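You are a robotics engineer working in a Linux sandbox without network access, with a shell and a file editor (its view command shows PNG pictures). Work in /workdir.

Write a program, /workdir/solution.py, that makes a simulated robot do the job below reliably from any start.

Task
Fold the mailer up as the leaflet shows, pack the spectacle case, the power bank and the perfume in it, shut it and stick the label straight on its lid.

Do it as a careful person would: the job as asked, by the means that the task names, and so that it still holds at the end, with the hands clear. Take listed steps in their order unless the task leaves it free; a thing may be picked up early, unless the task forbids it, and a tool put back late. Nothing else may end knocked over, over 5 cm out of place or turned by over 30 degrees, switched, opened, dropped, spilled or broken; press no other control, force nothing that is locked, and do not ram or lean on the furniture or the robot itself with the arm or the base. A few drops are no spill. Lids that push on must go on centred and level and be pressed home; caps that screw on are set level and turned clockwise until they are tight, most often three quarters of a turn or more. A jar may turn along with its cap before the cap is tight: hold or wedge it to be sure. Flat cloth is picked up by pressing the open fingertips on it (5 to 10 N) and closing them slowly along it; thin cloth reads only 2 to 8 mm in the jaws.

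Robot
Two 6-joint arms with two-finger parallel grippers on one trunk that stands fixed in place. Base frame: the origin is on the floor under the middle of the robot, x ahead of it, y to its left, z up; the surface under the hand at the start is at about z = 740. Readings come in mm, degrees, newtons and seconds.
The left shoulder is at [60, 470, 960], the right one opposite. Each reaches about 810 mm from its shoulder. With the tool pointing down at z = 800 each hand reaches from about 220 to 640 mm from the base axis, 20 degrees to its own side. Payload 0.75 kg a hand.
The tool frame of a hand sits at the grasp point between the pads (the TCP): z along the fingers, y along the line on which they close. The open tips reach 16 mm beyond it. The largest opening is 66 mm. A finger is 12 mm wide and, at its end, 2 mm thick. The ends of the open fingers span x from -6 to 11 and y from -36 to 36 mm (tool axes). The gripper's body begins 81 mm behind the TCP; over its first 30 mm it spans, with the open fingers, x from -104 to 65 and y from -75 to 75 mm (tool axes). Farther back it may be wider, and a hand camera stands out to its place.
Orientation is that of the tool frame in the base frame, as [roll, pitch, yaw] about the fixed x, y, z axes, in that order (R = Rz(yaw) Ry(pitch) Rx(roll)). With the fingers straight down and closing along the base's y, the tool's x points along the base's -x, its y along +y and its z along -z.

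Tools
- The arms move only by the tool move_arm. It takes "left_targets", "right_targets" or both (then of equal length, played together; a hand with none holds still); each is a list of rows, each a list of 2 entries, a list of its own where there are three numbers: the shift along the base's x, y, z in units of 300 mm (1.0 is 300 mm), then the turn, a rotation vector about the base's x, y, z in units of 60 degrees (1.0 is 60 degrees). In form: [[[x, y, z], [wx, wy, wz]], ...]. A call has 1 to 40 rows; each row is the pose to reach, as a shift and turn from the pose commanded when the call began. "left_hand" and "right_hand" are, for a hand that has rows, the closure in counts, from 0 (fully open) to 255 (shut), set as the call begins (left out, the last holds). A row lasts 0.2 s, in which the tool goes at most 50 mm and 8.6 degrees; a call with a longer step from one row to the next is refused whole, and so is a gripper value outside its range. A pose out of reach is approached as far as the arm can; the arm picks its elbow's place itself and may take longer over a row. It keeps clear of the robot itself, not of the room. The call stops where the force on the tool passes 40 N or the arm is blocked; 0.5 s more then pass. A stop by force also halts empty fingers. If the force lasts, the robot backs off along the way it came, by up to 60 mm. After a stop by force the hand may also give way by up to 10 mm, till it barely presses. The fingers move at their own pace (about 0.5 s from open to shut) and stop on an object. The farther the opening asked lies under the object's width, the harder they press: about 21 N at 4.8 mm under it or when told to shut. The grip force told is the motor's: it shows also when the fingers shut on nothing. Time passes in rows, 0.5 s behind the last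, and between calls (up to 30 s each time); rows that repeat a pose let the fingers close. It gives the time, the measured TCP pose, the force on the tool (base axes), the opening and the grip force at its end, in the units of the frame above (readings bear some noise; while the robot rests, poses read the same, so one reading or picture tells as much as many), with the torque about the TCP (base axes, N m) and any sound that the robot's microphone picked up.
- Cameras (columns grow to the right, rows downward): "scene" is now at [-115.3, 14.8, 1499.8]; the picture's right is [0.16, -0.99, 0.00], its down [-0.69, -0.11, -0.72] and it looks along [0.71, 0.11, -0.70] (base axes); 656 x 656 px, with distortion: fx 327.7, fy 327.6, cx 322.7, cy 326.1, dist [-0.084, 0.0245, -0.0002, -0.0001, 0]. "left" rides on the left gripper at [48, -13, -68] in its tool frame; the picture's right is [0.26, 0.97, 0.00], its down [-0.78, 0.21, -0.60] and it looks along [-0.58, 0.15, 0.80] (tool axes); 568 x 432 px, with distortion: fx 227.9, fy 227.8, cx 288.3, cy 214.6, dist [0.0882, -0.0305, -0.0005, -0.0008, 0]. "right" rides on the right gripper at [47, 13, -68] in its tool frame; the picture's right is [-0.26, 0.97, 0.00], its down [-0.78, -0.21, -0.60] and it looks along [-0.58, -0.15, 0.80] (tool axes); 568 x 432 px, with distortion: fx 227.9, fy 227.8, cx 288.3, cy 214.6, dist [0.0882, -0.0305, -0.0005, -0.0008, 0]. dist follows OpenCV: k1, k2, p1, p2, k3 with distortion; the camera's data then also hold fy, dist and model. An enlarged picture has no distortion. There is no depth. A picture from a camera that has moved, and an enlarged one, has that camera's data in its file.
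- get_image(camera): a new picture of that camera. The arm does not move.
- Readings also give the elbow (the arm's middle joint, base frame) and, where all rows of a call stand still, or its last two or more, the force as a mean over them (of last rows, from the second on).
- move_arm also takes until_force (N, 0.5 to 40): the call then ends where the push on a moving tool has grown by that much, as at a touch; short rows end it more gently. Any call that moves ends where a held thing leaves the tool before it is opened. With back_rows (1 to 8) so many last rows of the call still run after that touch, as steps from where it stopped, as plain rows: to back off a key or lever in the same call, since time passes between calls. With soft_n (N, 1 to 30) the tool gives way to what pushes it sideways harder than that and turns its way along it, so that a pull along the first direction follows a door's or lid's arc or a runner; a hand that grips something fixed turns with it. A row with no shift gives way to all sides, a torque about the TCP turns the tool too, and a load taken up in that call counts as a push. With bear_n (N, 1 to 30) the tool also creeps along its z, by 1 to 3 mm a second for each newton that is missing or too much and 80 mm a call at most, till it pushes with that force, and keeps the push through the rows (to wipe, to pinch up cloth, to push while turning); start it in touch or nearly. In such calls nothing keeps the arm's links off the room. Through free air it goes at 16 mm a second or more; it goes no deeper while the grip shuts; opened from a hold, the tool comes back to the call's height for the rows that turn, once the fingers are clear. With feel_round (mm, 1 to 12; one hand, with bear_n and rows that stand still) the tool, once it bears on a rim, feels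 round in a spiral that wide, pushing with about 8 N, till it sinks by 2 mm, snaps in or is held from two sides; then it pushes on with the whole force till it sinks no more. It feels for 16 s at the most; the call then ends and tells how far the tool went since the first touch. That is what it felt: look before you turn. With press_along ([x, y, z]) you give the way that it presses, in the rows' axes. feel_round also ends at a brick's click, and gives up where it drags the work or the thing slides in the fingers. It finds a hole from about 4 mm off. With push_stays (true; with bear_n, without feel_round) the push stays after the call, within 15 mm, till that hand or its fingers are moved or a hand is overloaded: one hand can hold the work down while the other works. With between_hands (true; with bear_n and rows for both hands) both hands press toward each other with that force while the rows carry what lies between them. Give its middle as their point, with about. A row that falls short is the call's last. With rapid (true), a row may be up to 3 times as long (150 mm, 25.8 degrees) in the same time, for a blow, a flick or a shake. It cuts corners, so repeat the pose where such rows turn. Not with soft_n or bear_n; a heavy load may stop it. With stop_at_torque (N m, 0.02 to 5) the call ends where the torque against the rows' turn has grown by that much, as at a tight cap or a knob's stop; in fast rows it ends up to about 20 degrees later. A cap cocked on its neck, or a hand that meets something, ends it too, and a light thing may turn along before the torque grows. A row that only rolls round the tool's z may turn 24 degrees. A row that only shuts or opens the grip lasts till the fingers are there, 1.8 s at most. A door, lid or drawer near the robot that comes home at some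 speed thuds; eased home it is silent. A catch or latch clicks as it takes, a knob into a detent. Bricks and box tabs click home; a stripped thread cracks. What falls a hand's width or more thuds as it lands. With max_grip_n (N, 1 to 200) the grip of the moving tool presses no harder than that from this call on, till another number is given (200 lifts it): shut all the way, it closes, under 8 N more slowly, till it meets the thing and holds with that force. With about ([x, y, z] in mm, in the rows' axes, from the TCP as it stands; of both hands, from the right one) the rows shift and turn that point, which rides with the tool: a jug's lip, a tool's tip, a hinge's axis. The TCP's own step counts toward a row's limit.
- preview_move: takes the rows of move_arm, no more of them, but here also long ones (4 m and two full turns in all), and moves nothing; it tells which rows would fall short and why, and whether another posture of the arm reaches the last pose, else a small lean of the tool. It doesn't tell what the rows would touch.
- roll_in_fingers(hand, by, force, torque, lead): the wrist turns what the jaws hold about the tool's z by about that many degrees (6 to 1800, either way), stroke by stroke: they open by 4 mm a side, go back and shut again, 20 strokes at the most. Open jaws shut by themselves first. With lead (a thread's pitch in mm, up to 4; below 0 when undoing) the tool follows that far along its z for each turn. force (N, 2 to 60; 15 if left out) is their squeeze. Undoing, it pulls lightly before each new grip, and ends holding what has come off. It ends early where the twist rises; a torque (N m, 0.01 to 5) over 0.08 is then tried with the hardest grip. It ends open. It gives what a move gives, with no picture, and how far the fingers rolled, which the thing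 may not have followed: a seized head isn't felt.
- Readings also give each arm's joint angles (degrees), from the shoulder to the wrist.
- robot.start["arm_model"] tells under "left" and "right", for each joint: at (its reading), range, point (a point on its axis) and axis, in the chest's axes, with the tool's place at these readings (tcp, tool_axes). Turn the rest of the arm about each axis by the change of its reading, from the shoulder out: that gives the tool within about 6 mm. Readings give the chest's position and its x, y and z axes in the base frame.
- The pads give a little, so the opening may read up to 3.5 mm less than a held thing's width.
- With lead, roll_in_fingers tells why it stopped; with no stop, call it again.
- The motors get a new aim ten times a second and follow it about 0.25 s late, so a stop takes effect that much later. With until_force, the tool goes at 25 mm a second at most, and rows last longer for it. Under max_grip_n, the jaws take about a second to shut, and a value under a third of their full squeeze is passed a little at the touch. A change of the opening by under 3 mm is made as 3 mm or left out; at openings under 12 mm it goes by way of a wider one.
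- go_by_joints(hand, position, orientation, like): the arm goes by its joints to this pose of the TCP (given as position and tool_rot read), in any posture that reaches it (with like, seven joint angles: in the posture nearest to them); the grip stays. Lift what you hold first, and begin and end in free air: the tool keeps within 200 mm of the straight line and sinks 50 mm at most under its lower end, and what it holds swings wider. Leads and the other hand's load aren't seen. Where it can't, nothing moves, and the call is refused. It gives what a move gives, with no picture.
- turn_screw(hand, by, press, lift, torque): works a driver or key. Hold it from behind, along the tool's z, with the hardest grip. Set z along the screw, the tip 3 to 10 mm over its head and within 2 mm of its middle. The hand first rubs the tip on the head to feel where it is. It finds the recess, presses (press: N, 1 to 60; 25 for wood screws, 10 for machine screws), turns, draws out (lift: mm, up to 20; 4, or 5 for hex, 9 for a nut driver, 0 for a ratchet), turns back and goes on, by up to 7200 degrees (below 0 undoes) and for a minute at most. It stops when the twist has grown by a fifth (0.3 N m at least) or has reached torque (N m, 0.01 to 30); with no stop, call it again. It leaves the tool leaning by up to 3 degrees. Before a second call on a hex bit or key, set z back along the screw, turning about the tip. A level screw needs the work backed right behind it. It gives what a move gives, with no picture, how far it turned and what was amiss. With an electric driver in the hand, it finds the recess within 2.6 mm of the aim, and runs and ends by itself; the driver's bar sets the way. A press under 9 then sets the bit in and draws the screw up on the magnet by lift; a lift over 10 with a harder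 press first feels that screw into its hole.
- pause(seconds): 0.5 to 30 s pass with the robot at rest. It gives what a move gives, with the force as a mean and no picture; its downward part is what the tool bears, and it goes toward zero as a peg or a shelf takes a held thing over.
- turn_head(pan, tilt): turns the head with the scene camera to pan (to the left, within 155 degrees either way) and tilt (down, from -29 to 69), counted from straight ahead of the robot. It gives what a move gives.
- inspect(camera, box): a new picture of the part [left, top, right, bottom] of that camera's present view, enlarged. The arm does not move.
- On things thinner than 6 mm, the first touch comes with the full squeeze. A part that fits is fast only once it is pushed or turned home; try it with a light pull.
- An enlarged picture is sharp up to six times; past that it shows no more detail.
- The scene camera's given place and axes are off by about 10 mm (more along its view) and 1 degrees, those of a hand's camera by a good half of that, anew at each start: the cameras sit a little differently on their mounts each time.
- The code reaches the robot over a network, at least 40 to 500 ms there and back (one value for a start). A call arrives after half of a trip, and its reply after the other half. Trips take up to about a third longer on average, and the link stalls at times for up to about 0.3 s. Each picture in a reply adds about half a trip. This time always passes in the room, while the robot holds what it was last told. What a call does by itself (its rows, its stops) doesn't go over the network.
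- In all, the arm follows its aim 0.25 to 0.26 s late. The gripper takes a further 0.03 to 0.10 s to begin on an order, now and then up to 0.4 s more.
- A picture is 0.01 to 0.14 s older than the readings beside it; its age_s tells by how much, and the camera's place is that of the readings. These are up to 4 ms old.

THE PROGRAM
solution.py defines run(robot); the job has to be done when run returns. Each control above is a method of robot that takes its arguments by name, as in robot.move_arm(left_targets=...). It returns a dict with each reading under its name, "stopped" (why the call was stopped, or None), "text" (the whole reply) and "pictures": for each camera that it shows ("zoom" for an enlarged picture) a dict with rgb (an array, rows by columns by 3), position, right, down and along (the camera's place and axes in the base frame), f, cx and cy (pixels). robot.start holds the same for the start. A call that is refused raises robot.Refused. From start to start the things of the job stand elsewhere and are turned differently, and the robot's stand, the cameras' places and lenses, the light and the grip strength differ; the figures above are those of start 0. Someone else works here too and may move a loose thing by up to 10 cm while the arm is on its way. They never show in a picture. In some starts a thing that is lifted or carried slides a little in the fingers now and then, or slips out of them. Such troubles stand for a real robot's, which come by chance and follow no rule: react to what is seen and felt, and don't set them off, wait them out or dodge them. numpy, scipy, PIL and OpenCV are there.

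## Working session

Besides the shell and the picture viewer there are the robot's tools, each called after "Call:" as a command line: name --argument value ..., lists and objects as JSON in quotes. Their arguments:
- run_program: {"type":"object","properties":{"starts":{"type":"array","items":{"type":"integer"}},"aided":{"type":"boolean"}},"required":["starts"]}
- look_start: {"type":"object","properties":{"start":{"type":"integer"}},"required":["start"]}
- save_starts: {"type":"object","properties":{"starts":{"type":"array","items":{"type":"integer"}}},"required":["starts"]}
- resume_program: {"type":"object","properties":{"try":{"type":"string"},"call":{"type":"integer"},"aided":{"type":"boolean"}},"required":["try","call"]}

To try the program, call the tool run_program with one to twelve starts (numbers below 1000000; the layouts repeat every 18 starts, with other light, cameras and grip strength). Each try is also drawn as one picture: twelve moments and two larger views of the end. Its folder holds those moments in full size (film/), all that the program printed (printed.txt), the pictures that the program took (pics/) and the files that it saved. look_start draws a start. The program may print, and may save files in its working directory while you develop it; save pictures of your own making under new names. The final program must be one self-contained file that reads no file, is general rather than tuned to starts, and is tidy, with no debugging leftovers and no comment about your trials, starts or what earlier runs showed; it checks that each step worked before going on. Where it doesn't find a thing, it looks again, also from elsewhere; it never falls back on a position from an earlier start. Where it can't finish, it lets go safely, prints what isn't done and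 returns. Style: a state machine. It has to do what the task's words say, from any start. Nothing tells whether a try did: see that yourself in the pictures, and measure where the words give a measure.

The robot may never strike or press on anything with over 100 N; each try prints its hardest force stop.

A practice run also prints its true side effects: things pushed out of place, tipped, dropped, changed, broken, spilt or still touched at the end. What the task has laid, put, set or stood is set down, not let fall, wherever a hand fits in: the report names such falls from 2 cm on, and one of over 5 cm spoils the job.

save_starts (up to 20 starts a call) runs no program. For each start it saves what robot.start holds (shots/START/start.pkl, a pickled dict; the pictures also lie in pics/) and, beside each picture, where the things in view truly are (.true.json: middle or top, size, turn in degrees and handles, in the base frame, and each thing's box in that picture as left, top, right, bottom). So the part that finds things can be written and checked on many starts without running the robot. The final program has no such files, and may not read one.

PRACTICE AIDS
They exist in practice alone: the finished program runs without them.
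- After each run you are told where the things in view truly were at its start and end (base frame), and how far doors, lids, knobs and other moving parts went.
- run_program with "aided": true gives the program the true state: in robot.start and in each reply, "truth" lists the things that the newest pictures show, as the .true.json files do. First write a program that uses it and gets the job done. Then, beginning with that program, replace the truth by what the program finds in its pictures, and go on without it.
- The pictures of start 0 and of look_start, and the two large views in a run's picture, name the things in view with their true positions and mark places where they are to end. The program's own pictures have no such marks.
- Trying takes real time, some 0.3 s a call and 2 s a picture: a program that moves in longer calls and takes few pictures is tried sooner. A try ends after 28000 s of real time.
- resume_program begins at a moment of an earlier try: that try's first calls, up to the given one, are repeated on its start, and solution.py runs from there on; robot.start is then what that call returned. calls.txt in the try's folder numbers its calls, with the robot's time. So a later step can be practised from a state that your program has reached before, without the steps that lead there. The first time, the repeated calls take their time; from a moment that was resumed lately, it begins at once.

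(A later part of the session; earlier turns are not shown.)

```bash
cd /workdir/dev; cat core.py
```

```text
"""Folds the mailer, packs it, shuts it and labels it."""
import re
from collections import namedtuple
from itertools import product, takewhile

import cv2
import numpy as np
from scipy.ndimage import map_coordinates
from scipy.optimize import least_squares
from scipy.spatial.transform import Rotation

HANDS = ("left", "right")
SIDE = {"left": 1, "right": -1}
OTHER = {"left": "right", "right": "left"}
TABLE = 740.0
UP = np.array([0.0, 0.0, 1.0])
DOWN = np.diag([-1.0, 1.0, -1.0])
OPEN, SHUT = 66.0, 0.0


class Trouble(Exception):
    """A step did not work."""


class Halt(Trouble):
    """A move was stopped or fell short."""


# ---------------------------------------------------------------- geometry

def vec(*values):
    return np.array(values, float)


def unit(v):
    v = np.asarray(v, float)
    return v / np.linalg.norm(v)


def rot(v):
    """Rotation matrix of a rotation vector in degrees."""
    return cv2.Rodrigues(np.radians(np.asarray(v, float)))[0]


def rotvec(R):
    return np.degrees(Rotation.from_matrix(R).as_rotvec())


def Rx(a):
    c, s = np.cos(np.radians(a)), np.sin(np.radians(a))
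    return np.array([[1, 0, 0], [0, c, -s], [0, s, c]])


def Ry(a):
    c, s = np.cos(np.radians(a)), np.sin(np.radians(a))
    return np.array([[c, 0, s], [0, 1, 0], [-s, 0, c]])


def Rz(a):
    c, s = np.cos(np.radians(a)), np.sin(np.radians(a))
    return np.array([[c, -s, 0], [s, c, 0], [0, 0, 1]])


def wrap(a, period=360.0):
    return (a + period / 2) % period - period / 2


def leaning(heading, lean, roll=0.0):
    """Tool axes with the fingers leaning from straight down toward a heading; at roll 0 the jaws are level."""
    return Rz(heading) @ Ry(-lean) @ DOWN @ Rz(roll)


def axes(along, closing):
    """Tool axes from the way that the fingers point and the way of the tool's y."""
    z = unit(along)
    y = unit(closing - z * (closing @ z))
    return np.column_stack([np.cross(y, z), y, z])


# ---------------------------------------------------------------- arms

UPPER_ARM, FOREARM, HAND_LENGTH = vec(59.55, 0, 300), 300.0, 199.75
JOINT_RANGE = np.array([[-175, 175], [-104, 70], [2, 178], [-175, 175], [-105, 126], [-175, 175]], float)
JOINT_LAG = vec(0.1, 0.7, 0.4, 0.2, 0.2, 0.22)       # degrees by which a moving joint trails its command
JOINT_GIVE = vec(0.8, 0.215, 0.27, 0.5, 0.27, 1.0)   # degrees by which it gives for each N m
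TIP = vec(0, 0, 16)
Row = namedtuple("Row", "aim q way push command")


def shoulder(hand):
    return vec(60, 470 * SIDE[hand], 960)


def links(hand, q):
    """Elbow, wrist, TCP and tool axes of the ideal arm."""
    s = -SIDE[hand]
    upper = Rz(s * q[0]) @ Ry(q[1])
    fore = upper @ Ry(q[2])
    tool = fore @ Rz(s * q[3]) @ Ry(q[4]) @ Rz(s * q[5])
    elbow = shoulder(hand) + upper @ UPPER_ARM
    wrist = elbow + fore[:, 2] * FOREARM
    return elbow, wrist, wrist + tool[:, 2] * HAND_LENGTH, tool


def solve_joints(hand, p, R, like=None):
    """Joint angles of the ideal arm for a TCP pose, or None where it is too far."""
    s = -SIDE[hand]
    w = p - R[:, 2] * HAND_LENGTH - shoulder(hand)
    out, far, upper = np.hypot(w[0], w[1]), np.linalg.norm(w), np.linalg.norm(UPPER_ARM)
    if not 60 < far < upper + FOREARM:
        return None
    lift = np.arctan2(out, w[2]) - np.arccos((upper ** 2 + far ** 2 - FOREARM ** 2) / (2 * upper * far))
    fore = np.degrees(np.arctan2(out - upper * np.sin(lift), w[2] - upper * np.cos(lift)))
    turn = np.degrees(np.arctan2(w[1], w[0]))
    pitch = np.degrees(lift - np.arctan2(UPPER_ARM[0], UPPER_ARM[2]))
    M = (Rz(turn) @ Ry(fore)).T @ R
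    a, b, c = np.degrees([np.arctan2(M[1, 2], M[0, 2]), np.arccos(np.clip(M[2, 2], -1, 1)),
                          np.arctan2(M[2, 1], -M[2, 0])])
    both = [wrap(vec(s * turn, pitch, fore - pitch, s * (a + flip), b * (1 - flip / 90), s * (c + flip)))
            for flip in (0, 180)]
    return both[0] if like is None else min(both, key=lambda q: np.abs(q - like).sum())


def joint_loads(hand, q, push):
    """Torques (N m) about the joints from the arm's weight, and those that make the fingertips exert a force."""
    elbow, wrist, p, R = links(hand, q)
    s, root = -SIDE[hand], shoulder(hand)
    base = Rz(s * q[0])
    axis = np.array([s * UP, base[:, 1], base[:, 1], s * unit(wrist - elbow),
                     (base @ Ry(q[1] + q[2]) @ Rz(s * q[3]))[:, 1], s * R[:, 2]])
    origin = np.array([root, root, elbow, wrist, wrist, wrist])
    masses = ((0.8, root + 0.7 * (elbow - root), 2), (0.75, elbow + 0.55 * (wrist - elbow), 3),
              (0.75, wrist + R @ vec(-8, 0, 95), 6))
    weight = sum(-9.81e-3 * kg * np.cross(axis, at - origin)[:, 2] * (np.arange(6) < joints) for kg, at, joints in masses)
    return weight, np.cross(axis, p + R @ TIP - origin) @ push / 1000


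class Arm:
    """One arm's readings, its commanded pose and the errors that lie between its readings and the truth."""

    def __init__(self, hand):
        self.hand = hand
        self.errors = np.zeros(17)      # joint zeros (6), shoulder shift (3) and tilt (2), camera shift (3) and turn (3)
        self.way = np.zeros(6)          # the way that each joint went last, -1 to 1
        self.sag = vec(0, 0.17, 0.17, 0.7, 0.6, 0)      # degrees by which a joint sinks for each N m of weight
        self.trim = np.zeros(3)
        self.push = np.zeros(3)         # the force that the fingertips are told to exert
        self.opening = OPEN
        self.read = self.q = self.force = self.gap = self.commanded = self.aim = self.aim_q = None

    def take(self, reply):
        R = Rotation.from_euler("xyz", reply[self.hand + "_tool_rot"], degrees=True).as_matrix()
        self.read = np.array(reply[self.hand + "_position"], float), R
        told = np.delete(np.array(reply[self.hand + "_joint angles"], float), 2)
        exact = solve_joints(self.hand, *self.read, like=told)
        self.q = exact if exact is not None and np.abs(exact - told).max() < 0.4 else told
        self.force = np.array(reply[self.hand + "_force"], float)
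        self.gap = reply[self.hand + "_finger_gap"]

    def pose(self, q=None, errors=None):
        """The true TCP pose at these readings."""
        e = self.errors if errors is None else errors
        p, R = links(self.hand, (self.q if q is None else q) + e[:6])[2:]
        tilt, root = rot([e[9], e[10], 0]), shoulder(self.hand)
        return root + e[6:9] + tilt @ (p - root), tilt @ R

    def point(self, offset=TIP):
        p, R = self.pose()
        return p + R @ offset

    def readings_for(self, p, R, like=None):
        """The joint readings at which the TCP truly has this pose, or None."""
        e, root = self.errors, shoulder(self.hand)
        tilt = rot([e[9], e[10], 0])
        q = solve_joints(self.hand, root + tilt.T @ (p - e[6:9] - root), tilt.T @ R, like)
        return None if q is None else q - e[:6]

    def command_for(self, q, way, push):
        """The pose to command so that the joints come to these readings."""
        weight, load = joint_loads(self.hand, q, push)
        return links(self.hand, q + way * JOINT_LAG - weight * self.sag + load * JOINT_GIVE)[2:]

    def row(self):
        return Row(self.aim, self.aim_q, self.way, self.push, self.commanded)

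    def row_after(self, last, aim, push):
        q = self.readings_for(aim[0] + self.trim, aim[1], last.q)
        if q is None or np.abs(q - last.q).max() > 60 or (np.abs(q - JOINT_RANGE.mean(1)) > np.ptp(JOINT_RANGE, axis=1) / 2 - 2).any():
            raise Trouble(f"the {self.hand} hand does not reach")
        strain = joint_loads(self.hand, q, push - last.push)[1] * JOINT_GIVE
        way = np.clip(last.way + (q - last.q + strain) / 0.25, -1, 1)
        return Row(aim, q, way, push, self.command_for(q, way, push))

    def start_over(self):
        """Aims at where the tool is, as the robot does after a stop."""
        self.commanded, self.aim, self.aim_q = self.read, self.pose(), self.q
        self.way, self.trim, self.push = np.zeros(6), np.zeros(3), np.zeros(3)

    def learn_sag(self):
        """After a move through free air, learns from where the shoulder and the elbow came to rest."""
        weight = joint_loads(self.hand, self.q, np.zeros(3))[0]
        for joint in (1, 2):
            if abs(self.way[joint]) == 1 and weight[joint] > 2:
                self.sag[joint] += 0.3 * np.clip((self.q - self.aim_q)[joint] / weight[joint], -0.2, 0.2)

    def room(self, p, R):
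        """How many degrees the joints keep from their ends and from a straight wrist or elbow."""
        q = self.readings_for(p, R)
        if q is None:
            return -99.0
        return min((q - JOINT_RANGE[:, 0]).min(), (JOINT_RANGE[:, 1] - q).min(), q[4] - 8, q[2] - 18)


def span(a, b, step, turn):
    """How many steps of these sizes lie between two poses."""
    return max(np.linalg.norm(b[0] - a[0]) / step, np.linalg.norm(rotvec(b[1] @ a[1].T)) / turn)


def between(a, b, t, pivot=np.zeros(3)):
    """A pose between two, with a point of the tool on a straight line."""
    return pose_at((a[0] + a[1] @ pivot) * (1 - t) + (b[0] + b[1] @ pivot) * t, rot(rotvec(b[1] @ a[1].T) * t) @ a[1], pivot)


def pose_at(point, R, offset=TIP):
    """The TCP pose that puts a point of the tool at a place."""
    return np.asarray(point, float) - R @ offset, R


class Rig:
    """The robot, moved in true poses."""

    def __init__(self, robot):
        self.robot = robot
        self.arms = {hand: Arm(hand) for hand in HANDS}
        self.scene_error = np.zeros(6)
        self.scene = None
        self.clicks = 0
        self.reply = self.take(robot.start)

    def take(self, reply):
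        for arm in self.arms.values():
            arm.take(reply)
        self.clicks += sum(line.count("click") for line in reply["text"].splitlines() if line.startswith("heard"))
        self.reply = reply
        return reply

    def jump(self, hand, pose):
        """Goes to a pose through free air by the joints, after which the commanded pose is known."""
        arm = self.arms[hand]
        q = arm.readings_for(*pose)
        p, R = arm.command_for(q, np.zeros(6), np.zeros(3))
        angles = Rotation.from_matrix(R).as_euler("xyz", degrees=True)
        self.take(self.robot.go_by_joints(hand=hand, position=p.tolist(), orientation=angles.tolist(),
                                          like=np.insert(q, 2, 0).tolist()))
        arm.commanded, arm.aim, arm.aim_q = (p, R), pose, q
        arm.trim, arm.push, arm.way = np.zeros(3), np.zeros(3), np.zeros(6)

    @staticmethod
    def cut(last, row):
        """A row as so many that none is too long for the robot."""
        parts = int(max(span(last[hand].command, row[hand].command, 48, 8.3) for hand in row)) + 1
        return [{hand: row[hand]._replace(command=between(last[hand].command, row[hand].command, n / parts)) for hand in row}
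                for n in range(1, parts + 1)]

    def rows_for(self, paths, pushes, step, turn, pivot):
        """Cuts the paths into rows; a row gives for each hand the aim, its readings, way and push, and the command."""
        rows = [{hand: self.arms[hand].row() for hand in paths}]
        for k in range(max(len(path) for path in paths.values())):
            start = rows[-1]
            goals = {hand: path[min(k, len(path) - 1)] for hand, path in paths.items()}
            push = {hand: pushes[hand][min(k, len(pushes[hand]) - 1)] for hand in paths}
            count = int(np.ceil(max(max(span(start[hand].aim, goal, step, turn), 1,
                                        np.linalg.norm(push[hand] - start[hand].push) / 3)
                                    for hand, goal in goals.items())))
            for t in np.arange(1, count + 1) / count:
                last = rows[-1]
                rows += self.cut(last, {hand: self.arms[hand].row_after(last[hand], between(start[hand].aim, goal, t, pivot),
                                                                        start[hand].push * (1 - t) + push[hand] * t)
                                        for hand, goal in goals.items()})
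        return rows[1:]

    def move(self, paths, step=40.0, turn=7.0, rest=0, grip=None, push=None, pivot=TIP, **options):
        """Moves hands along lists of true poses; push gives the force that a hand is to exert, or one for each pose."""
        pushes = {hand: np.atleast_2d((push or {}).get(hand, np.zeros(3))) for hand in paths}
        rows = self.rows_for(paths, pushes, step, turn, pivot)
        for hand, gap in (grip or {}).items():
            self.arms[hand].opening = gap
        self.play(rows + rows[-1:] * rest, **options)

    def play(self, rows, carrying=False, **options):
        """Sends rows to the robot. Card that springs out of the fingers ends a call; unless a thing is being carried,
        the rows then go on."""
        while rows:
            count = sum(1 for _ in takewhile(lambda row: all(span(self.arms[hand].commanded, row[hand].command, 1e4, 160) < 1
                                                             for hand in row), rows[:40]))
            call, done, rows = dict(options), rows[:count], rows[count:]
            for hand in done[0]:
                p0, R0 = self.arms[hand].commanded
                call[hand + "_targets"] = [[((p - p0) / 300).tolist(), (rotvec(R @ R0.T) / 60).tolist()]
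                                           for p, R in (row[hand].command for row in done)]
                call[hand + "_hand"] = round(255 * (1 - self.arms[hand].opening / OPEN))
            reply = self.take(self.robot.move_arm(**call))
            for hand, row in done[-1].items():
                arm = self.arms[hand]
                arm.aim, arm.aim_q, arm.way, arm.push, arm.commanded = row
            stop = reply["stopped"] or ("a hand fell short of its way" if "out of reach" in reply["text"] else None)
            if stop and "left the tool" in stop and not carrying:
                rows = self.resumed(done[min(count, int(re.search(r"\d+", stop)[0])) - 1:] + rows)
            elif stop:
                for arm in self.arms.values():
                    arm.start_over()
                raise Halt(stop)

    def resumed(self, rows):
        """The rows that lead both hands from where a stop left them back to these rows."""
        rows = [{hand: row.get(hand, arm.row()) for hand, arm in self.arms.items()} for row in rows]
        for arm in self.arms.values():
            arm.commanded = arm.read
        return self.cut({hand: arm.row() for hand, arm in self.arms.items()}, rows[0]) + rows

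    def by_joints(self, hand, pose):
        """Poses on the way to a pose on which all joints turn evenly."""
        arm = self.arms[hand]
        q = arm.readings_for(*pose)
        if q is None:
            raise Trouble(f"the {hand} hand does not reach")
        count = int(np.abs(q - arm.aim_q).max() / 12) + 1
        return [arm.pose(arm.aim_q + (q - arm.aim_q) * t) for t in np.arange(1, count + 1) / count]

    def go(self, hand, *poses, **options):
        for name in ("grip", "push"):
            if name in options:
                options[name] = {hand: options[name]}
        self.move({hand: list(poses)}, **options)

    def shift(self, hand, by, **options):
        p, R = self.arms[hand].aim
        self.go(hand, (p + by, R), **options)

    def grip(self, hand, opening, rest=2, **options):
        self.go(hand, self.arms[hand].aim, grip=opening, rest=rest, **options)

    def miss(self, hand, offset=TIP):
        """By how much a point of the tool falls short of its aim."""
        arm = self.arms[hand]
        return arm.aim[0] + arm.aim[1] @ offset - arm.point(offset)

    def settle(self, hand, offset=TIP, within=0.8, tries=3):
        """Trims the command in free air till the point is at its aim."""
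        arm = self.arms[hand]
        for _ in range(tries):
            miss = self.miss(hand, offset)
            if np.linalg.norm(miss) < within:
                break
            arm.trim = np.clip(arm.trim + 0.6 * miss, -6, 6)
            self.go(hand, arm.aim, rest=1)

    def look(self, camera, at=None, half=None):
        """A picture of a camera; with a point and a half width, an enlarged one of what lies round that point."""
        if at is None:
            view = View(self.robot.get_image(camera=camera)["pictures"][camera])
        else:
            middle = self.scene.project(at)
            size = half * self.scene.focal[0] / ((at - self.scene.pose[0]) @ self.scene.pose[1][:, 2])
            box = np.clip(np.r_[middle - size, middle + size], 0, self.scene.rgb.shape[0]).astype(int)
            view = View(self.robot.inspect(camera=camera, box=box.tolist())["pictures"]["zoom"])
        if camera == "scene":
            view.pose = moved(view.told, self.scene_error)
            if at is None:
                self.scene = view
        else:
            arm = self.arms[camera]
            p, R = arm.read
            view.hand, view.q, view.gap = camera, arm.q, arm.gap
            view.mount = R.T @ (view.told[0] - p), R.T @ view.told[1]
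            view.pose = hand_camera(arm, view.q, view.mount)
        return view
```

```bash
cd /workdir/dev; cat see.py model.py hand.py job0.py
```

```text
# ---------------------------------------------------------------- pictures

class View:
    """A picture with the place of its camera as told and as believed."""

    def __init__(self, picture):
        self.rgb = picture["rgb"]
        self.focal = vec(picture["f"], picture.get("fy", picture["f"]))
        self.centre = vec(picture["cx"], picture["cy"])
        self.dist = np.array(picture.get("dist", np.zeros(5)), float)
        self.told = np.array(picture["position"], float), np.column_stack([picture[k] for k in ("right", "down", "along")])
        self.pose, self.hand = self.told, None
        smooth = cv2.GaussianBlur(self.rgb.astype(np.float32), (0, 0), 0.8)
        self.smooth, self.light = smooth, smooth.mean(-1)
        self.brown = (smooth[..., 0] - smooth[..., 2]) / (smooth[..., 0] + smooth[..., 2] + 40)

    def project(self, points, pose=None):
        """The pixels of points; those far off the camera's axis come out far off the picture."""
        p, R = pose or self.pose
        local = (np.asarray(points, float) - p) @ R
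        depth = np.maximum(local[..., 2], 0.05 * np.linalg.norm(local, axis=-1))
        x, y = local[..., 0] / depth, local[..., 1] / depth
        r2, d = np.minimum(x * x + y * y, 3.2), self.dist
        k = 1 + d[0] * r2 + d[1] * r2 * r2
        bent = np.stack([x * k + 2 * d[2] * x * y + d[3] * (r2 + 2 * x * x),
                         y * k + d[2] * (r2 + 2 * y * y) + 2 * d[3] * x * y], -1)
        return self.centre + self.focal * bent

    def on_level(self, pixels, z):
        """Where the rays of pixels meet a height."""
        K = np.array([[self.focal[0], 0, self.centre[0]], [0, self.focal[1], self.centre[1]], [0, 0, 1]])
        flat = cv2.undistortPoints(np.asarray(pixels, float).reshape(-1, 1, 2), K, self.dist)[:, 0]
        rays = np.column_stack([flat, np.ones(len(flat))]) @ self.pose[1].T
        return self.pose[0] + rays * ((z - self.pose[0][2]) / rays[:, 2:])

    def sample(self, image, points):
        """The values of an image at the pixels of points, NaN outside it."""
        u = self.project(points)
        if image.ndim == 3:
            return np.stack([read(image[..., k], u) for k in range(3)], -1)
        return read(image, u)


def read(image, pixels):
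    return map_coordinates(image, [pixels[..., 1], pixels[..., 0]], output=np.float32, order=1, cval=np.nan)


def moved(pose, by):
    """A pose shifted and turned along the base's axes."""
    return pose[0] + by[:3], rot(by[3:]) @ pose[1]


def level_grid(low, high, z, step):
    """Points on a level: rows go along x, columns along y."""
    x, y = np.meshgrid(np.arange(low[0], high[0], step), np.arange(low[1], high[1], step), indexing="ij")
    return np.stack([x, y, np.full(x.shape, float(z))], -1)


def edge_frames(view, points, along, outward, pose=None):
    """The pixels of points on edges, and the way across each edge in the picture."""
    u = view.project(points, pose)
    t = view.project(points + 0.5 * along, pose) - u
    n = np.column_stack([-t[:, 1], t[:, 0]]) / (np.linalg.norm(t, axis=1, keepdims=True) + 1e-9)
    return u, n * np.sign(((view.project(points + 0.5 * outward, pose) - u) * n).sum(1, keepdims=True) + 1e-12)


def steps_across(image, u, n, reach, usable=None):
    """Seeks, across each edge, the steepest drop of an image. Gives its pixels and its height."""
    steps = np.arange(-reach - 6, reach + 6.01, 0.5)
    line = u[:, None] + n[:, None] * steps[None, :, None]
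    values = read(image, line)
    drop = np.nan_to_num(values[:, 10:-14] - values[:, 14:-10])
    if usable is not None:
        usable = read(usable.astype(np.float32), line) > 0.5
        drop *= usable[:, 24:] & usable[:, :-24]
    steps, rows = steps[12:-12], np.arange(len(u))
    k = np.argmax(drop * (1 - 0.3 * np.abs(steps) / reach), 1)
    before, best, after = (drop[rows, np.clip(k + i, 0, len(steps) - 1)] for i in (-1, 0, 1))
    fine = steps[k] + 0.25 * np.clip((before - after) / (before + after - 2 * best - 1e-9), -1, 1)
    return u + n * fine[:, None], best


def card_steps(view, u, n, reach):
    """Seeks the steps from brown card to a pale ground. Gives their pixels and which were found."""
    found, height = steps_across(view.brown, u, n, reach, view.light > 48)
    return found, height > 0.035


def fit_outline(view, edges, camera_for, spread, reaches, seek=card_steps):
    """Finds the values at which edges lie on those of a picture; camera_for turns values into a camera pose.

    Gives the values, their information matrix and the number of edge points that agree."""
    points = edges[0]
    values = np.zeros(len(spread))
    for reach in reaches:
        u, n = edge_frames(view, *edges, camera_for(values))
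        found, ok = seek(view, u, n, reach)

        def misses(v):
            return np.r_[((view.project(points[ok], camera_for(v)) - found[ok]) * n[ok]).sum(1), 0.5 * v / spread]

        fit = least_squares(misses, values, loss="soft_l1" if reach > 10 else "cauchy", f_scale=max(0.5, reach / 6),
                            max_nfev=12)
        values = fit.x
    information = fit.jac.T @ fit.jac / 0.25
    return values, information, int((np.abs(fit.fun[:-len(spread)]) < 0.4 * reaches[-1]).sum())


def fit_place(view, place, edges, reaches, seek=card_steps, spread=vec(20, 20, 8)):
    """Shifts and turns a place till edges that go with it lie on those of a picture. Gives it and the share that agrees."""
    by, _, count = fit_outline(view, place.edges(edges), lambda v: place.camera_seeing(place.changed(v), view.pose),
                               spread, reaches, seek)
    return place.changed(by), count / max(1, len(edges[0]))


# ---------------------------------------------------------------- the flat blank

CARD = 2.8
BLANK = [[(-121.5, 12), (-121.5, 94), (-119.6, 96), (-118, 124), (-104, 148), (-66.5, 148), (-62.3, 144)],
         [(-60.3, 150), (-60.3, 160)], [(-56, 162), (-53, 226), (-44, 226)], [(-18, 226), (18, 226)],
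         [(44, 226), (53, 226), (56, 162)], [(62.3, 144), (66.5, 148), (104, 148), (118, 124), (119.6, 98)],
         [(128, 99), (130.5, 104), (137, 112.7), (147, 122.4), (161, 132), (174.5, 140), (211.5, 140), (231, 87.5)],
         [(240, 82), (274, 82), (281, 80.5), (288, 76), (293, 69), (295, 61), (295, 0)]]
SLOTS = [line for x in (-43.5, 18.5) for line in ([(x, 88.3), (x + 25, 88.3)], [(x + 25, 93), (x, 93)])]


def edges_of(lines, z, step=6.0):
    """Points along lines and their mirror images, with the way along and the way out (to the left of a line)."""
    points, along, outward = [], [], []
    for line in lines:
        for a, b in zip(np.array(line, float), np.array(line[1:], float)):
            count, d = max(1, int(np.linalg.norm(b - a) / step)), unit(b - a)
            for t in (np.arange(count) + 0.5) / count:
                for s in (1, -1):
                    points.append([*((a + t * (b - a)) * [1, s]), z])
                    along.append([d[0], s * d[1], 0])
                    outward.append([-d[1], s * d[0], 0])
    return np.array(points), np.array(along), np.array(outward)


class Place:
    """Where a thing stands on the table: its origin and its turn."""

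    def __init__(self, x, y, angle, z=TABLE):
        self.origin, self.angle, self.R = vec(x, y, z), angle, Rz(angle)

    def at(self, *local):
        return self.origin + self.way(*local)

    def way(self, *local):
        return np.asarray(local if len(local) == 3 else local[0], float) @ self.R.T

    def local(self, points):
        return (points - self.origin) @ self.R

    def edges(self, edges):
        return self.at(edges[0]), self.way(edges[1]), self.way(edges[2])

    def changed(self, by):
        return Place(self.origin[0] + by[0], self.origin[1] + by[1], self.angle + by[2], self.origin[2])

    def camera_seeing(self, other, pose):
        """The camera pose from which this place looks as the other does from the given pose."""
        return self.at(other.local(pose[0])), self.R @ other.R.T @ pose[1]


def find_blank(view):
    """The rough place of the flat blank in a wide picture and how well its shape agrees (up to 1)."""
    step, half = 6.0, 52
    grid = level_grid((-150, -700), (1050, 800), TABLE, step)
    brown, light = view.sample(view.brown, grid), view.sample(view.light, grid)
    seen = np.nan_to_num(light) > 80
    pale = np.percentile(brown[seen], 25)
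    card = np.where(seen, np.where((brown > pale + 0.09) & (brown < pale + 0.3), 1, -1), 0).astype(np.float32)
    side = np.array([point for line in BLANK for point in line])
    shape = np.vstack([side, side[::-1] * [1, -1]])
    best = 0.0, None
    for angle in range(-180, 180, 3):
        mask = np.zeros((2 * half + 1,) * 2, np.uint8)
        cv2.fillPoly(mask, [np.round((shape @ Rz(angle)[:2, :2].T)[:, ::-1] / step + half).astype(np.int32)], 1)
        pattern = 2.0 * mask - cv2.dilate(mask, np.ones((9, 9), np.uint8))
        score = cv2.matchTemplate(card, pattern.astype(np.float32), cv2.TM_CCORR) / np.abs(pattern).sum()
        row, column = np.unravel_index(np.argmax(score), score.shape)
        if score[row, column] > best[0]:
            best = score[row, column], Place(*grid[row + half, column + half, :2], angle)
    return best[1], best[0]


# ---------------------------------------------------------------- calibration

FLAT_EDGES = edges_of(BLANK + SLOTS, CARD)
ARM_SPREAD = vec(3, 3, 3, 3, 3, 3, 6, 6, 6, 0.6, 0.6, 6, 6, 6, 0.6, 0.6, 0.6)
POSE_SPREAD = vec(15, 15, 15, 4, 4, 4)
POSE_FLOOR = vec(0.6, 0.6, 0.6, 0.15, 0.15, 0.15)


def hand_camera(arm, q, mount, errors=None):
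    """The true pose of a hand's camera, from the joint readings and its told place on the tool."""
    e = arm.errors if errors is None else errors
    p, R = arm.pose(q, e)
    return p + R @ (mount[0] + e[11:14]), R @ rot(e[14:17]) @ mount[1]


class Sighting:
    """The pose of a hand's camera as measured against the flat blank."""

    def __init__(self, view, blank, reaches):
        by, information, self.count = fit_outline(view, blank.edges(FLAT_EDGES), lambda v: moved(view.pose, v),
                                                  POSE_SPREAD, reaches)
        self.view, self.blank, self.pose = view, blank, moved(view.pose, by)
        self.weights = np.linalg.cholesky(np.linalg.inv(np.linalg.inv(information) + np.diag(POSE_FLOOR ** 2))).T

    def miss(self, arm, errors, blank):
        p, R = self.blank.camera_seeing(blank, hand_camera(arm, self.view.q, self.view.mount, errors))
        return self.weights @ np.r_[p - self.pose[0], np.degrees(cv2.Rodrigues(R @ self.pose[1].T)[0][:, 0])]


def adjust_arms(arms, sightings, blank, rough):
    """Sets the arms' errors so that all sightings agree. Gives the blank's place and each sighting's miss."""
    def parts(v):
        return {"left": v[:17], "right": v[17:34]}, rough.changed(v[34:])

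    def misses(v):
        errors, place = parts(v)
        return np.concatenate([s.miss(arms[s.view.hand], errors[s.view.hand], place) for s in sightings]
                              + [v / np.r_[ARM_SPREAD, ARM_SPREAD, 15, 15, 2]])

    start = np.r_[arms["left"].errors, arms["right"].errors, (blank.origin - rough.origin)[:2], blank.angle - rough.angle]
    fit = least_squares(misses, start, loss="soft_l1", f_scale=2.0, max_nfev=10)
    errors, place = parts(fit.x)
    for hand in HANDS:
        arms[hand].errors = errors[hand]
    return place, np.sqrt((fit.fun[:-37].reshape(-1, 6) ** 2).mean(1))


# ---------------------------------------------------------------- the mailer's panels

# Each panel of the left half: its parent, the flat way from its crease outward, the crease's distance that way, and its
# flat outline. Panels whose outline begins on the middle line span both halves.
PANELS = {
    "base": (None, (0, 0), 0, [(-59, 0), (-59, 98), (59, 98), (59, 0)]),
    "front": ("base", (-1, 0), 59, [(-121.5, 0), (-121.5, 95), (-59, 95), (-59, 0)]),
    "back": ("base", (1, 0), 59, [(59, 0), (59, 95), (122, 95), (122, 0)]),
    "lid": ("back", (1, 0), 122, [(122, 0), (122, 86.5), (238.5, 86.5), (238.5, 0)]),
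    "tuck": ("lid", (1, 0), 238.5, [(238.5, 0), (238.5, 82), (274, 82), (288, 76), (295, 61), (295, 0)]),
    "front ear": ("front", (0, 1), 95, [(-119.6, 95), (-118, 124), (-104, 148), (-66.5, 148), (-62.3, 144), (-62.3, 95)]),
    "back ear": ("back", (0, 1), 95, [(62.3, 95), (62.3, 144), (66.5, 148), (104, 148), (118, 124), (119.6, 95)]),
    "outer": ("base", (0, 1), 98, [(-60.3, 98), (-60.3, 161), (60.3, 161), (60.3, 98)]),
    "top": ("outer", (0, 1), 161, [(-56, 161), (-56, 168), (56, 168), (56, 161)]),
    "inner": ("top", (0, 1), 168, [(-56, 168), (-53, 226), (53, 226), (56, 168)]),
    "wing": ("lid", (0, 1), 86.5, [(126, 86.5), (128, 99), (137, 112.7), (161, 132), (174.5, 140), (211.5, 140), (231, 87.5)]),
}
MIRROR = {"left": vec(1, 1, 1), "right": vec(1, -1, 1)}


def folded(panel, angles, points):
    """Where flat points (x, y, z) of a panel of the left half lie with the creases at these angles."""
    points = np.asarray(points, float)
    while panel != "base":
        parent, (x, y), distance, _ = PANELS[panel]
        crease = vec(x * distance, y * distance, CARD / 2)
        points = crease + (points - crease) @ rot(vec(y, -x, 0) * angles.get(panel, 0.0)).T
        panel = parent
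    return points


# ---------------------------------------------------------------- a hand at the mailer

FINGER = vec(0, 34, 16)     # the tip of the open gripper's working finger


class Hand:
    """A hand at work on the mailer. It is told everything in the mailer's axes, as if it were the left hand."""

    def __init__(self, job, name):
        self.job, self.name, self.rig, self.arm = job, name, job.rig, job.rig.arms[name]
        self.mirror = MIRROR[name]

    def pose(self, point, R, offset=TIP):
        m, box = self.mirror, self.job.box
        return pose_at(box.at(m * point), box.R @ (m[:, None] * R * m), m * offset)

    def where(self, offset=TIP):
        return self.mirror * self.job.box.local(self.arm.point(self.mirror * offset))

    def go(self, *stops, offset=TIP, push=(0, 0, 0), braced=0.0, grip=None, **options):
        """Leads a point of the tool through stops, each a place and the tool's axes. With braced, the other hand
        pushes back with that share of the level push."""
        paths = {self.name: [self.pose(*stop, offset) for stop in stops]}
        pushes = {self.name: self.job.box.way(self.mirror * np.atleast_2d(push))}
        if braced:
            other = self.rig.arms[OTHER[self.name]]
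            paths[other.hand] = [other.aim]
            pushes[other.hand] = pushes[self.name] * vec(-braced, -braced, 0) + UP * other.push[2]
        self.rig.move(paths, pivot=self.mirror * offset, push=pushes, grip=None if grip is None else {self.name: grip},
                      **options)

    def travel(self, *stops, offset=TIP, **options):
        """Goes by the joints to the first stop and straight on through the others."""
        poses = [self.pose(*stop, offset) for stop in stops]
        self.rig.go(self.name, *self.rig.by_joints(self.name, poses[0]), *poses[1:], **options)

    def settle(self, offset=TIP):
        self.rig.settle(self.name, self.mirror * offset)

    def rise(self, height, **options):
        self.arm.trim = np.zeros(3)
        self.rig.shift(self.name, UP * max(0.0, TABLE + height - self.arm.aim[0][2]), **options)

    def hold(self, x, y, R, z=CARD + 1, force=12.0, grip=SHUT):
        """Presses the fingertips on the card."""
        self.travel(((x, y, z + 80), R), ((x, y, z + 7), R), grip=grip)
        self.go(((x, y, z), R), step=4)
        self.go(((x, y, z), R), push=(0, 0, -force))

    def let_go(self, height=90.0):
        self.rig.shift(self.name, UP * 6, step=6)
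        self.rise(height)


# ---------------------------------------------------------------- the job

# Where each hand looks at the blank from: fingertip x, y, z by the blank's axes; heading, lean and roll of the left hand.
STATIONS = ((70, 90, 170, -60, 10, -90), (40, 120, 130, -90, 40, -90), (-40, 40, 110, -40, 45, -50),
            (130, 60, 120, -130, 40, -130), (20, 20, 100, -90, 25, -150), (-30, 180, 110, -60, 20, -40),
            (150, 10, 110, -70, 35, -80), (0, 200, 100, -100, 45, -110), (-60, 0, 120, -20, 30, -110),
            (60, 100, 80, -80, 5, -30))


class Setup:
    """Finds the blank and learns from it where the hands and the cameras truly are."""

    def __init__(self, robot):
        self.robot, self.rig = robot, Rig(robot)
        self.arms = self.rig.arms
        self.box = None

    def park(self, *hands):
        self.rig.move({hand: self.rig.by_joints(hand, (vec(270, 440 * SIDE[hand], 1040), DOWN)) for hand in hands},
                      )

    def survey(self):
        for hand in HANDS:
            self.rig.jump(hand, self.arms[hand].pose())
        self.park(*HANDS)
        for pan, tilt in ((5, 56), (25, 50), (-20, 50)):
            self.rig.take(self.robot.turn_head(pan=pan, tilt=tilt))
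            self.box, score = find_blank(self.rig.look("scene"))
            if score > 0.5:
                return
        raise Trouble("the flat mailer is not in sight")

    def calibrate(self):
        rig, rough, sightings = self.rig, self.box, []
        for hand in HANDS:
            s, arm, own = SIDE[hand], self.arms[hand], []
            for x, y, z, heading, lean, roll in STATIONS:
                pose = pose_at(self.box.at(x, s * y, z), leaning(s * heading, lean, s * roll))
                if arm.room(*pose) < 8:
                    continue
                rig.go(hand, *rig.by_joints(hand, pose))
                arm.learn_sag()
                view = rig.look(hand)
                if own:
                    sighting = Sighting(view, self.box, (30, 20, 12, 6, 3, 2) if len(own) < 3 else (12, 6, 3, 2))
                else:
                    sighting = Sighting(view, find_blank(view)[0] or self.box, (45, 30, 20, 12, 6, 3, 2))
                if sighting.count < 40:
                    continue
                own.append(sighting)
                self.box, misses = adjust_arms(self.arms, sightings + own, self.box, rough)
                arm.aim = arm.pose(arm.aim_q)
            if len(own) < 5:
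                raise Trouble(f"the {hand} hand's camera does not see the mailer well")
            sightings += own
            self.park(hand)
        say('cal', misses, self.box.origin, self.box.angle, true_mailer())
        for arm in self.arms.values():
            arm.aim = arm.pose(arm.aim_q)
        view = rig.look("scene", self.box.at(90, 0, 0), 290)
        seen = find_blank(view)[0] or self.box
        pose = self.box.camera_seeing(seen, view.pose)
        view.pose = pose
        by = fit_outline(view, self.box.edges(FLAT_EDGES), lambda v: moved(pose, v), vec(30, 30, 30, 2, 2, 2), (20, 10, 5, 2))[0]
        pose = moved(pose, by)
        rig.scene_error = np.r_[pose[0] - view.told[0], rotvec(pose[1] @ view.told[1].T)]
        rig.scene.pose = moved(rig.scene.told, rig.scene_error)
```

```bash
cd /workdir/dev; cat fold.py
```

```text
# ---------------------------------------------------------------- folding

def curve(table):
    """The function that joins the points of a table by straight lines."""
    return lambda x: np.interp(x, list(table), list(table.values()))


def arc(start, end, step=8.0):
    return np.linspace(start, end, int(abs(end - start) / step) + 2)


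set_after = curve({8: 0, 20: 6, 56: 24, 104: 54, 166: 90})      # the angle that a crease keeps after a fold


class Crease:
    """A point on a crease, with the way out along the unfolded panel, that panel's inner normal and the crease's length."""

    def __init__(self, origin, out, length, up=UP):
        self.origin, self.out, self.length, self.up = vec(*origin), vec(*out), length, vec(*up)

    def turn(self, angle):
        return rot(np.cross(self.out, self.up) * angle)

    def point(self, angle, radius, behind=0.0):
        """A point of the folded panel, or this far behind its middle plane."""
        return self.origin + self.turn(angle) @ (self.out * radius - self.up * behind)

    def carry(self, angle, point):
        return self.origin + self.turn(angle) @ (point - self.origin)

    def polar(self, point):
        """The angle and the radius at which a point lies."""
        out, up = (point - self.origin) @ self.out, (point - self.origin) @ self.up
        return vec(np.degrees(np.arctan2(up, out)), np.hypot(out, up))

    def force(self, angle, radius, inward=0.0):
        """The force that folds the panel on, together with one toward the crease."""
        return self.turn(angle) @ (self.up * self.length * (0.5 + angle / 140) / radius - self.out * inward)

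    def fork(self, lean, side=1):
        """Tool axes for an open gripper whose working finger is the outer one; its tip leans toward the crease."""
        return self.turn(-lean) @ axes(-self.up, self.out * side)


def back(y):
    return Crease((59, y, CARD / 2), (1, 0, 0), 190)


def front(y):
    return Crease((-59, y, CARD / 2), (-1, 0, 0), 190)


def flank(x):
    return Crease((x, 98, CARD / 2), (0, 1, 0), 120)


INNER = FINGER * [1, -1, 1]     # the tip of the other finger
PAD = vec(0, 0, 6)


class Folder(Setup):
    """Folds the blank up."""

    def __init__(self, robot):
        super().__init__(robot)
        self.left, self.right = self.hands = [Hand(self, name) for name in HANDS]

    def drag(self, goal):
        """Slides the mailer to a place with a hand on each side flap."""
        rig, start = self.rig, self.box
        R, spot = leaning(-60, 12), vec(40, 140, CARD + 2)

        def both(point, force=0.0, **options):
            rig.move({hand.name: [hand.pose(point, R)] for hand in self.hands},
                     push=dict.fromkeys(HANDS, -force * UP), **options)

        rig.move({hand.name: rig.by_joints(hand.name, hand.pose(spot + vec(0, 30, 90), R)) for hand in self.hands},
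                 grip=dict.fromkeys(HANDS, SHUT))
        both(spot + UP * 6)
        both(spot, 6, step=4)
        by = vec(*(goal.origin - start.origin)[:2], goal.angle - start.angle)
        paths = {name: [] for name in HANDS}
        for share in np.linspace(0.25, 1, 4):
            self.box = start.changed(by * [share, min(1, 2 * share), share])
            for hand in self.hands:
                paths[hand.name].append(hand.pose(spot, R))
        rig.move(paths, step=10, push={name: -7 * UP + 5 * unit(paths[name][-1][0] - self.arms[name].aim[0])
                                       for name in HANDS})
        both(spot, 4)
        both(spot + UP * 6, step=6)
        both(spot + vec(0, 50, 100))

    def clear(self, *hands):
        """Takes hands out of the scene camera's way."""
        self.rig.move({hand.name: self.rig.by_joints(hand.name, pose_at(vec(self.box.origin[0] - 20, SIDE[hand.name] * 300, 900),
                                                                        Rz(SIDE[hand.name] * -90) @ Ry(-20) @ DOWN @ Rz(SIDE[hand.name] * -90)))
                       for hand in hands or self.hands})

    def pry(self, hand, crease, radius, pinch, height, slant=0.0, side=1):
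        """Raises a flat panel by pressing a fingertip against its edge, whose normal is turned by slant. Gives the
        height to which the edge came along."""
        normal, finger = Rz(slant) @ crease.out, FINGER * [1, side, 1]

        def stop(t, out=1.0, up=0.0):
            point = crease.point(t, radius) + crease.turn(t) @ normal * out
            return point + UP * (level - CARD / 2 + up), Rz(slant) @ crease.fork(15 - 0.2 * t, side)

        def outside():
            point = hand.where(finger) + UP * (CARD / 2 - level)
            t = crease.polar(point)[0]
            return (point - crease.point(t, radius)) @ crease.turn(t) @ normal

        level, log = 0.5, []
        hand.travel(stop(0, 7, 70), stop(0, 7, 8), offset=finger, grip=OPEN)
        hand.settle(finger)
        hand.go(stop(0, 7), offset=finger, push=-4 * UP, step=4)
        level, edge = hand.where(finger)[2], outside()
        log.append((level, edge))
        for force in (4, 7, 10, 13):
            hand.go(stop(0, 0), offset=finger, push=-force * normal - (3 + force / 6) * UP, step=3, braced=0.75)
            edge, before = outside(), edge
            log.append((hand.where(finger)[2], edge))
            if force > 4 and edge < 3.5 and before - edge < 0.8:
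                break
        level, reached = min(level, hand.where(finger)[2]), 0.0
        for lift in (0, 2, 5, 10, *range(15, height + 30, 6)):
            t = np.degrees(np.arcsin(min(lift, reached + 10) / radius))
            lifting = (crease.force(t, radius) + UP * (1.5 + 0.5 * max(0, lift - reached - 10))) * min(1, lift / 6)
            hand.go(stop(t, edge), offset=finger, step=9, braced=0.85, push=lifting - crease.turn(t) @ normal * pinch)
            log.append((hand.where(finger)[2], outside()))
            if outside() < edge - 10:
                break
            reached = hand.where(finger)[2] - level
            if reached > height:
                break
        say('   pry', ' '.join(f'{z:.1f}/{o:.1f}' for z, o in log))
        self.mark('pried', hand, finger)
        hand.go(stop(t, 3), stop(t * 0.6, 14), offset=finger, step=12, braced=0.7)
        return reached

    def sweep(self, hand, crease, end, radius, tool, side=1, inward=4.0, run_up=12.0):
        """Slips a fingertip under a panel that has been pried up, and folds the panel on. The fingertip's radius and
        the tool's axes go by the angle."""
        finger, level = FINGER * [1, side, 1], 0.0

        def stop(t, out=0.0, up=0.0):
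            point = crease.point(t, radius(t) + out, min(3, t / 5))
            return (*point[:2], max(point[2], level) + up), tool(t)

        hand.travel(stop(0, run_up, 20), stop(0, run_up, 6), offset=finger, grip=OPEN)
        hand.go(stop(0, run_up, -1), offset=finger, push=-4 * UP, step=4)
        level = hand.where(finger)[2] + 2.4
        hand.go(stop(0, run_up), offset=finger)
        hand.settle(finger)
        say('   level', level - 2.4, hand.where(finger))
        level += 0.8
        hand.go(stop(0), offset=finger, step=8, push=UP)
        self.mark('under', hand, finger)
        hand.go(*map(stop, arc(0, end)), offset=finger, step=radius(end) / 7, rest=1, braced=0.7,
                push=[crease.force(t, radius(t), np.interp(t, (25, 50), (inward, 0))) for t in arc(0, end)])
        self.mark('swept', hand, finger)
        return stop

    # The back wall

    def lift_lid(self):
        self.right.hold(100, 55, leaning(-70, 40, 165), force=20)
        self.pry(self.left, Crease((122, 110, CARD / 2), (1, 0, 0), 173), 100.6, 10, 60, 20, side=-1)
        self.right.let_go(40)
        self.mark('lid', self.left, INNER)

    def raise_back_wall(self):
        hand, crease = self.left, back(102)
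        turn, pitch, lean = curve({15: 20, 50: 0}), curve({35: 40, 110: 10}), curve({5: 8, 45: 37})
        self.right.hold(-30, -5, leaning(-82, 40, 165), force=16)
        stop = self.sweep(hand, crease, 120, curve({0: 146, 32: 133, 75: 103}),
                          lambda t: Rz(turn(t)) @ Ry(pitch(t)) @ leaning(-90, lean(t), 180), -1, 0, 24)
        hand.go(*map(stop, arc(120, 40, 14)[1:]), offset=INNER, step=30, braced=0.7)
        self.rig.shift(hand.name, self.box.way(15, 70, 5))
        self.right.let_go()
        self.mark('back', hand, bw=45)

    # The front wall

    def wall_grip(self):
        """The stop at which a hand pinches the upright front wall."""
        return front(43).point(90, 22), leaning(-90, 24, 180)

    def raise_front_wall(self):
        hand, crease = self.left, front(22)
        R = crease.turn(-20) @ leaning(-90, 15)
        self.right.hold(40, 50, leaning(-96, 31, -135), force=20)
        self.pry(hand, front(-25), 62.5, 12, 30, side=-1)
        stop = self.sweep(hand, crease, 140, curve({0: 57, 30: 52, 64: 48, 140: 48, 170: 52}), lambda t: R, -1)
        for t, force in ((152, 12), (160, 17), (163, 20), (165, 23), (166, 26)):
            hand.go(stop(t), offset=INNER, step=5, push=-force * UP, rest=1)
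            self.mark('pressed', hand, INNER)
            if np.linalg.norm(hand.arm.force) > 31:
                break
        hand.go(*map(stop, arc(160, 75, 16)), offset=INNER, step=14, braced=0.7)
        self.mark('released', hand, INNER, fw=90)
        hand.rise(130)
        self.right.let_go(130)

    def pinch(self, hand):
        self.rig.grip(hand.name, SHUT)
        hand.go(self.wall_grip(), push=-14 * UP)

    def take_front_wall(self, hand):
        point, R = self.wall_grip()
        hand.travel((point - R[:, 2] * 70, R), (point, R), grip=30)
        hand.settle()
        self.pinch(hand)

    def leave_front_wall(self, hand):
        point, R = self.wall_grip()
        hand.go((point, R))
        hand.go((point, R), grip=24, rest=1)
        hand.go((point + vec(0, 10, 60), R), (point + vec(0, 40, 130), R))

    # The ears

    def fold_front_ear(self, hand):
        """Leads the ear round with the inner finger and squeezes it against the wall."""
        crease, R = Crease((-59, 95, 30), (0, 1, 0), 57, up=(1, 0, 0)), leaning(-90, 24)
        start = crease.point(-65, 42)
        hand.travel((start + UP * 70, R), (start, R), offset=FINGER, grip=OPEN)
        hand.go(*[(crease.point(t, 37), R) for t in arc(-60, 140, 16)], offset=FINGER, step=12)
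        self.mark('led', hand, FINGER)
        hand.go(((-55, 64, 30), R), grip=15, rest=2, step=8)
        self.mark('squeezed', hand)
        hand.go(*[(crease.point(t, 37), R) for t in arc(140, 60, 20)], (crease.point(60, 37) + UP * 70, R), offset=FINGER,
                grip=OPEN, step=16)
        self.mark('ear', hand, **{hand.name[0] + 'fe': 90})

    def fold_back_ear(self, hand, rest):
        """Sweeps the ear up and over with the outer finger, following the wall as it gives."""
        wall, radius = curve({0: rest, 40: rest + 5, 90: rest, 170: rest - 8}), curve({0: 47, 40: 42, 90: 36, 170: 38})

        def crease(t):
            return Crease(back(95).point(wall(t), 26), (0, 1, 0), 57, up=back(0).turn(wall(t)) @ UP)

        def stop(t, by=(0, 0, 0)):
            return crease(t).point(t, radius(t), 4) + by, Ry(-14) @ flank(0).fork(curve({0: 22, 90: 10, 170: 18})(t))

        hand.travel(stop(0, (0, 20, 80)), stop(0, (0, 20, -2)), offset=FINGER, grip=OPEN)
        hand.go(stop(0, (0, 0, -2)), offset=FINGER, step=10)
        self.mark('under', hand, FINGER)
        hand.go(*map(stop, arc(0, 162, 12)), offset=FINGER, step=9, rest=1, push=[crease(t).force(t, 40) for t in arc(0, 162, 12)])
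        self.mark('over', hand, FINGER)
        hand.go(*map(stop, arc(162, 70, 20)), stop(70, (0, 10, 70)), offset=FINGER, step=16)
        self.mark('ear', hand, **{hand.name[0] + 'be': 90})

    # The side walls

    def carry(self, hand, stop, goal, force=14.0):
        """Slides the mailer to a place by the hand that pinches it."""
        hand.go(stop, push=-2 * UP)
        self.box = goal
        hand.go(stop, step=18, turn=5, push=-2 * UP)
        hand.go(stop, push=-force * UP)

    def raise_side(self, hand, lift, set_down, pitch):
        """Gets the outer finger under the lifted side flap and curls the flap up and over."""
        def stop(y, z, lean=34):
            return (-10, y, z), Ry(-np.interp(y, (120, 200), (pitch, 0))) @ flank(0).fork(lean)

        lift()
        hand.travel(stop(243, 70, 28), stop(240, 4), offset=FINGER, grip=OPEN)
        hand.settle(FINGER)
        hand.go(stop(222, 4), stop(214, 11), offset=FINGER, step=7)
        self.mark('under', hand, FINGER)
        set_down()
        self.mark('down', hand, FINGER)
        way = [(200, 36), (182, 64), (152, 90), (118, 102), (85, 99), (66, 86), (58, 66)]
        push = [(0, -1.5, 1), (0, -1.5, 1), (0, -1.5, 0), (0, -2, 0), (0, -2, -1), (0, -1.5, -2), (0, 0, -3)]
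        hand.go(*[stop(*point) for point in way], offset=FINGER, step=11, push=push, braced=0.7)
        self.mark('curled', hand, FINGER)
        hand.go(*[stop(*point) for point in way[-2:1:-1]], stop(165, 150), offset=FINGER, step=22, braced=0.7)
        self.mark('side', hand, FINGER)

    def ear_grip(self, wall):
        return back(95).point(wall, 10, -36), Ry(-np.interp(wall, (30, 86), (-18, 27))) @ flank(0).fork(0, -1)

    def take_back_ear(self, hand, rest):
        point, R = self.ear_grip(rest)
        hand.travel((point - R[:, 2] * 90, R), (point, R), offset=PAD, grip=30)
        hand.settle(PAD)
        self.rig.grip(hand.name, SHUT)
        self.mark('pinched', hand, PAD)

    def draw_back_wall(self, hand, start, end):
        """Draws the back wall up by its ear; once it is upright, the fingertips press on the base."""
        forward, down = curve({0: 1, 15: 2, 50: 0}), curve({35: 3, 55: 8, 80: 9, 86: 18})
        hand.go(*map(self.ear_grip, arc(start, end)), offset=PAD, step=6,
                push=[(-forward(t - start), 0, -down(t)) for t in arc(start, end)])
        self.mark('drawn', hand, PAD)

    def leave_back_ear(self, hand):
        point, R = self.ear_grip(86)
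        hand.go((point + UP * 3, R), offset=PAD)
        hand.go((point + UP * 3, R), offset=PAD, grip=24, rest=1)
        hand.go((point - R[:, 2] * 70, R), (point - R[:, 2] * 90 + vec(0, 50, 30), R), offset=PAD)

    def roll_grip(self, lean=0, pitch=22):
        return (-8, 94.5, 25), Ry(-pitch) @ flank(0).fork(lean)

    def roll_side(self, hand, raise_wall):
        """Rolls the inner wall over with the far finger while the near one backs the outer wall, and squeezes."""
        def stop(y, z, lean):
            return (-10, y, z), Ry(-22) @ flank(0).fork(lean)

        hand.travel(stop(172, 150, 36), stop(170, 92, 36), offset=INNER, grip=OPEN)
        hand.go(stop(135, 97, 38), stop(112, 101, 40), offset=INNER, step=11, push=(0, -1.5, 0), braced=0.7)
        self.mark('r112', hand, INNER)
        raise_wall()
        for point, push in zip([stop(80, 97, 42), stop(62, 84, 42)], [(0, -2, -1), (0, -1.5, -2)]):
            hand.go(point, offset=INNER, step=11, push=push, braced=0.7)
            self.mark('r60', hand, INNER)
        for near, far in (((100, 43), (54, 64)), ((100, 35), (58, 45)), ((100, 28), (69, 30)), ((100, 22), (82, 21))):
            across = vec(*near) - far
            hand.go(stop(*(vec(*near) + far) / 2, np.degrees(np.arctan2(-across[1], across[0]))),
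                    grip=np.linalg.norm(across), step=10, push=-3 * UP, braced=0.7)
            self.mark('roll', hand)
        hand.go(self.roll_grip(), grip=SHUT, rest=3)
        self.mark('squeezed', hand)

    def leave_roll(self, hand):
        point, R = self.roll_grip()
        hand.go((point, R))
        hand.go((point, R), grip=30, rest=1)
        hand.go((point - R[:, 2] * 65, R), (point - R[:, 2] * 80 + vec(0, 50, 10), R))

    def latch(self, hand):
        """Rocks the pinched roll: leaning out lifts the tabs over the base, leaning in sinks them into their slots."""
        heard = self.rig.clicks
        for lean in (8, 0, -9, 11, 0, -12):
            hand.go(self.roll_grip(lean), rest=2, turn=3)
            self.mark(f'lean{lean}', hand)
            if self.rig.clicks >= heard + 2:
                break
        hand.go(self.roll_grip(), turn=3)
```

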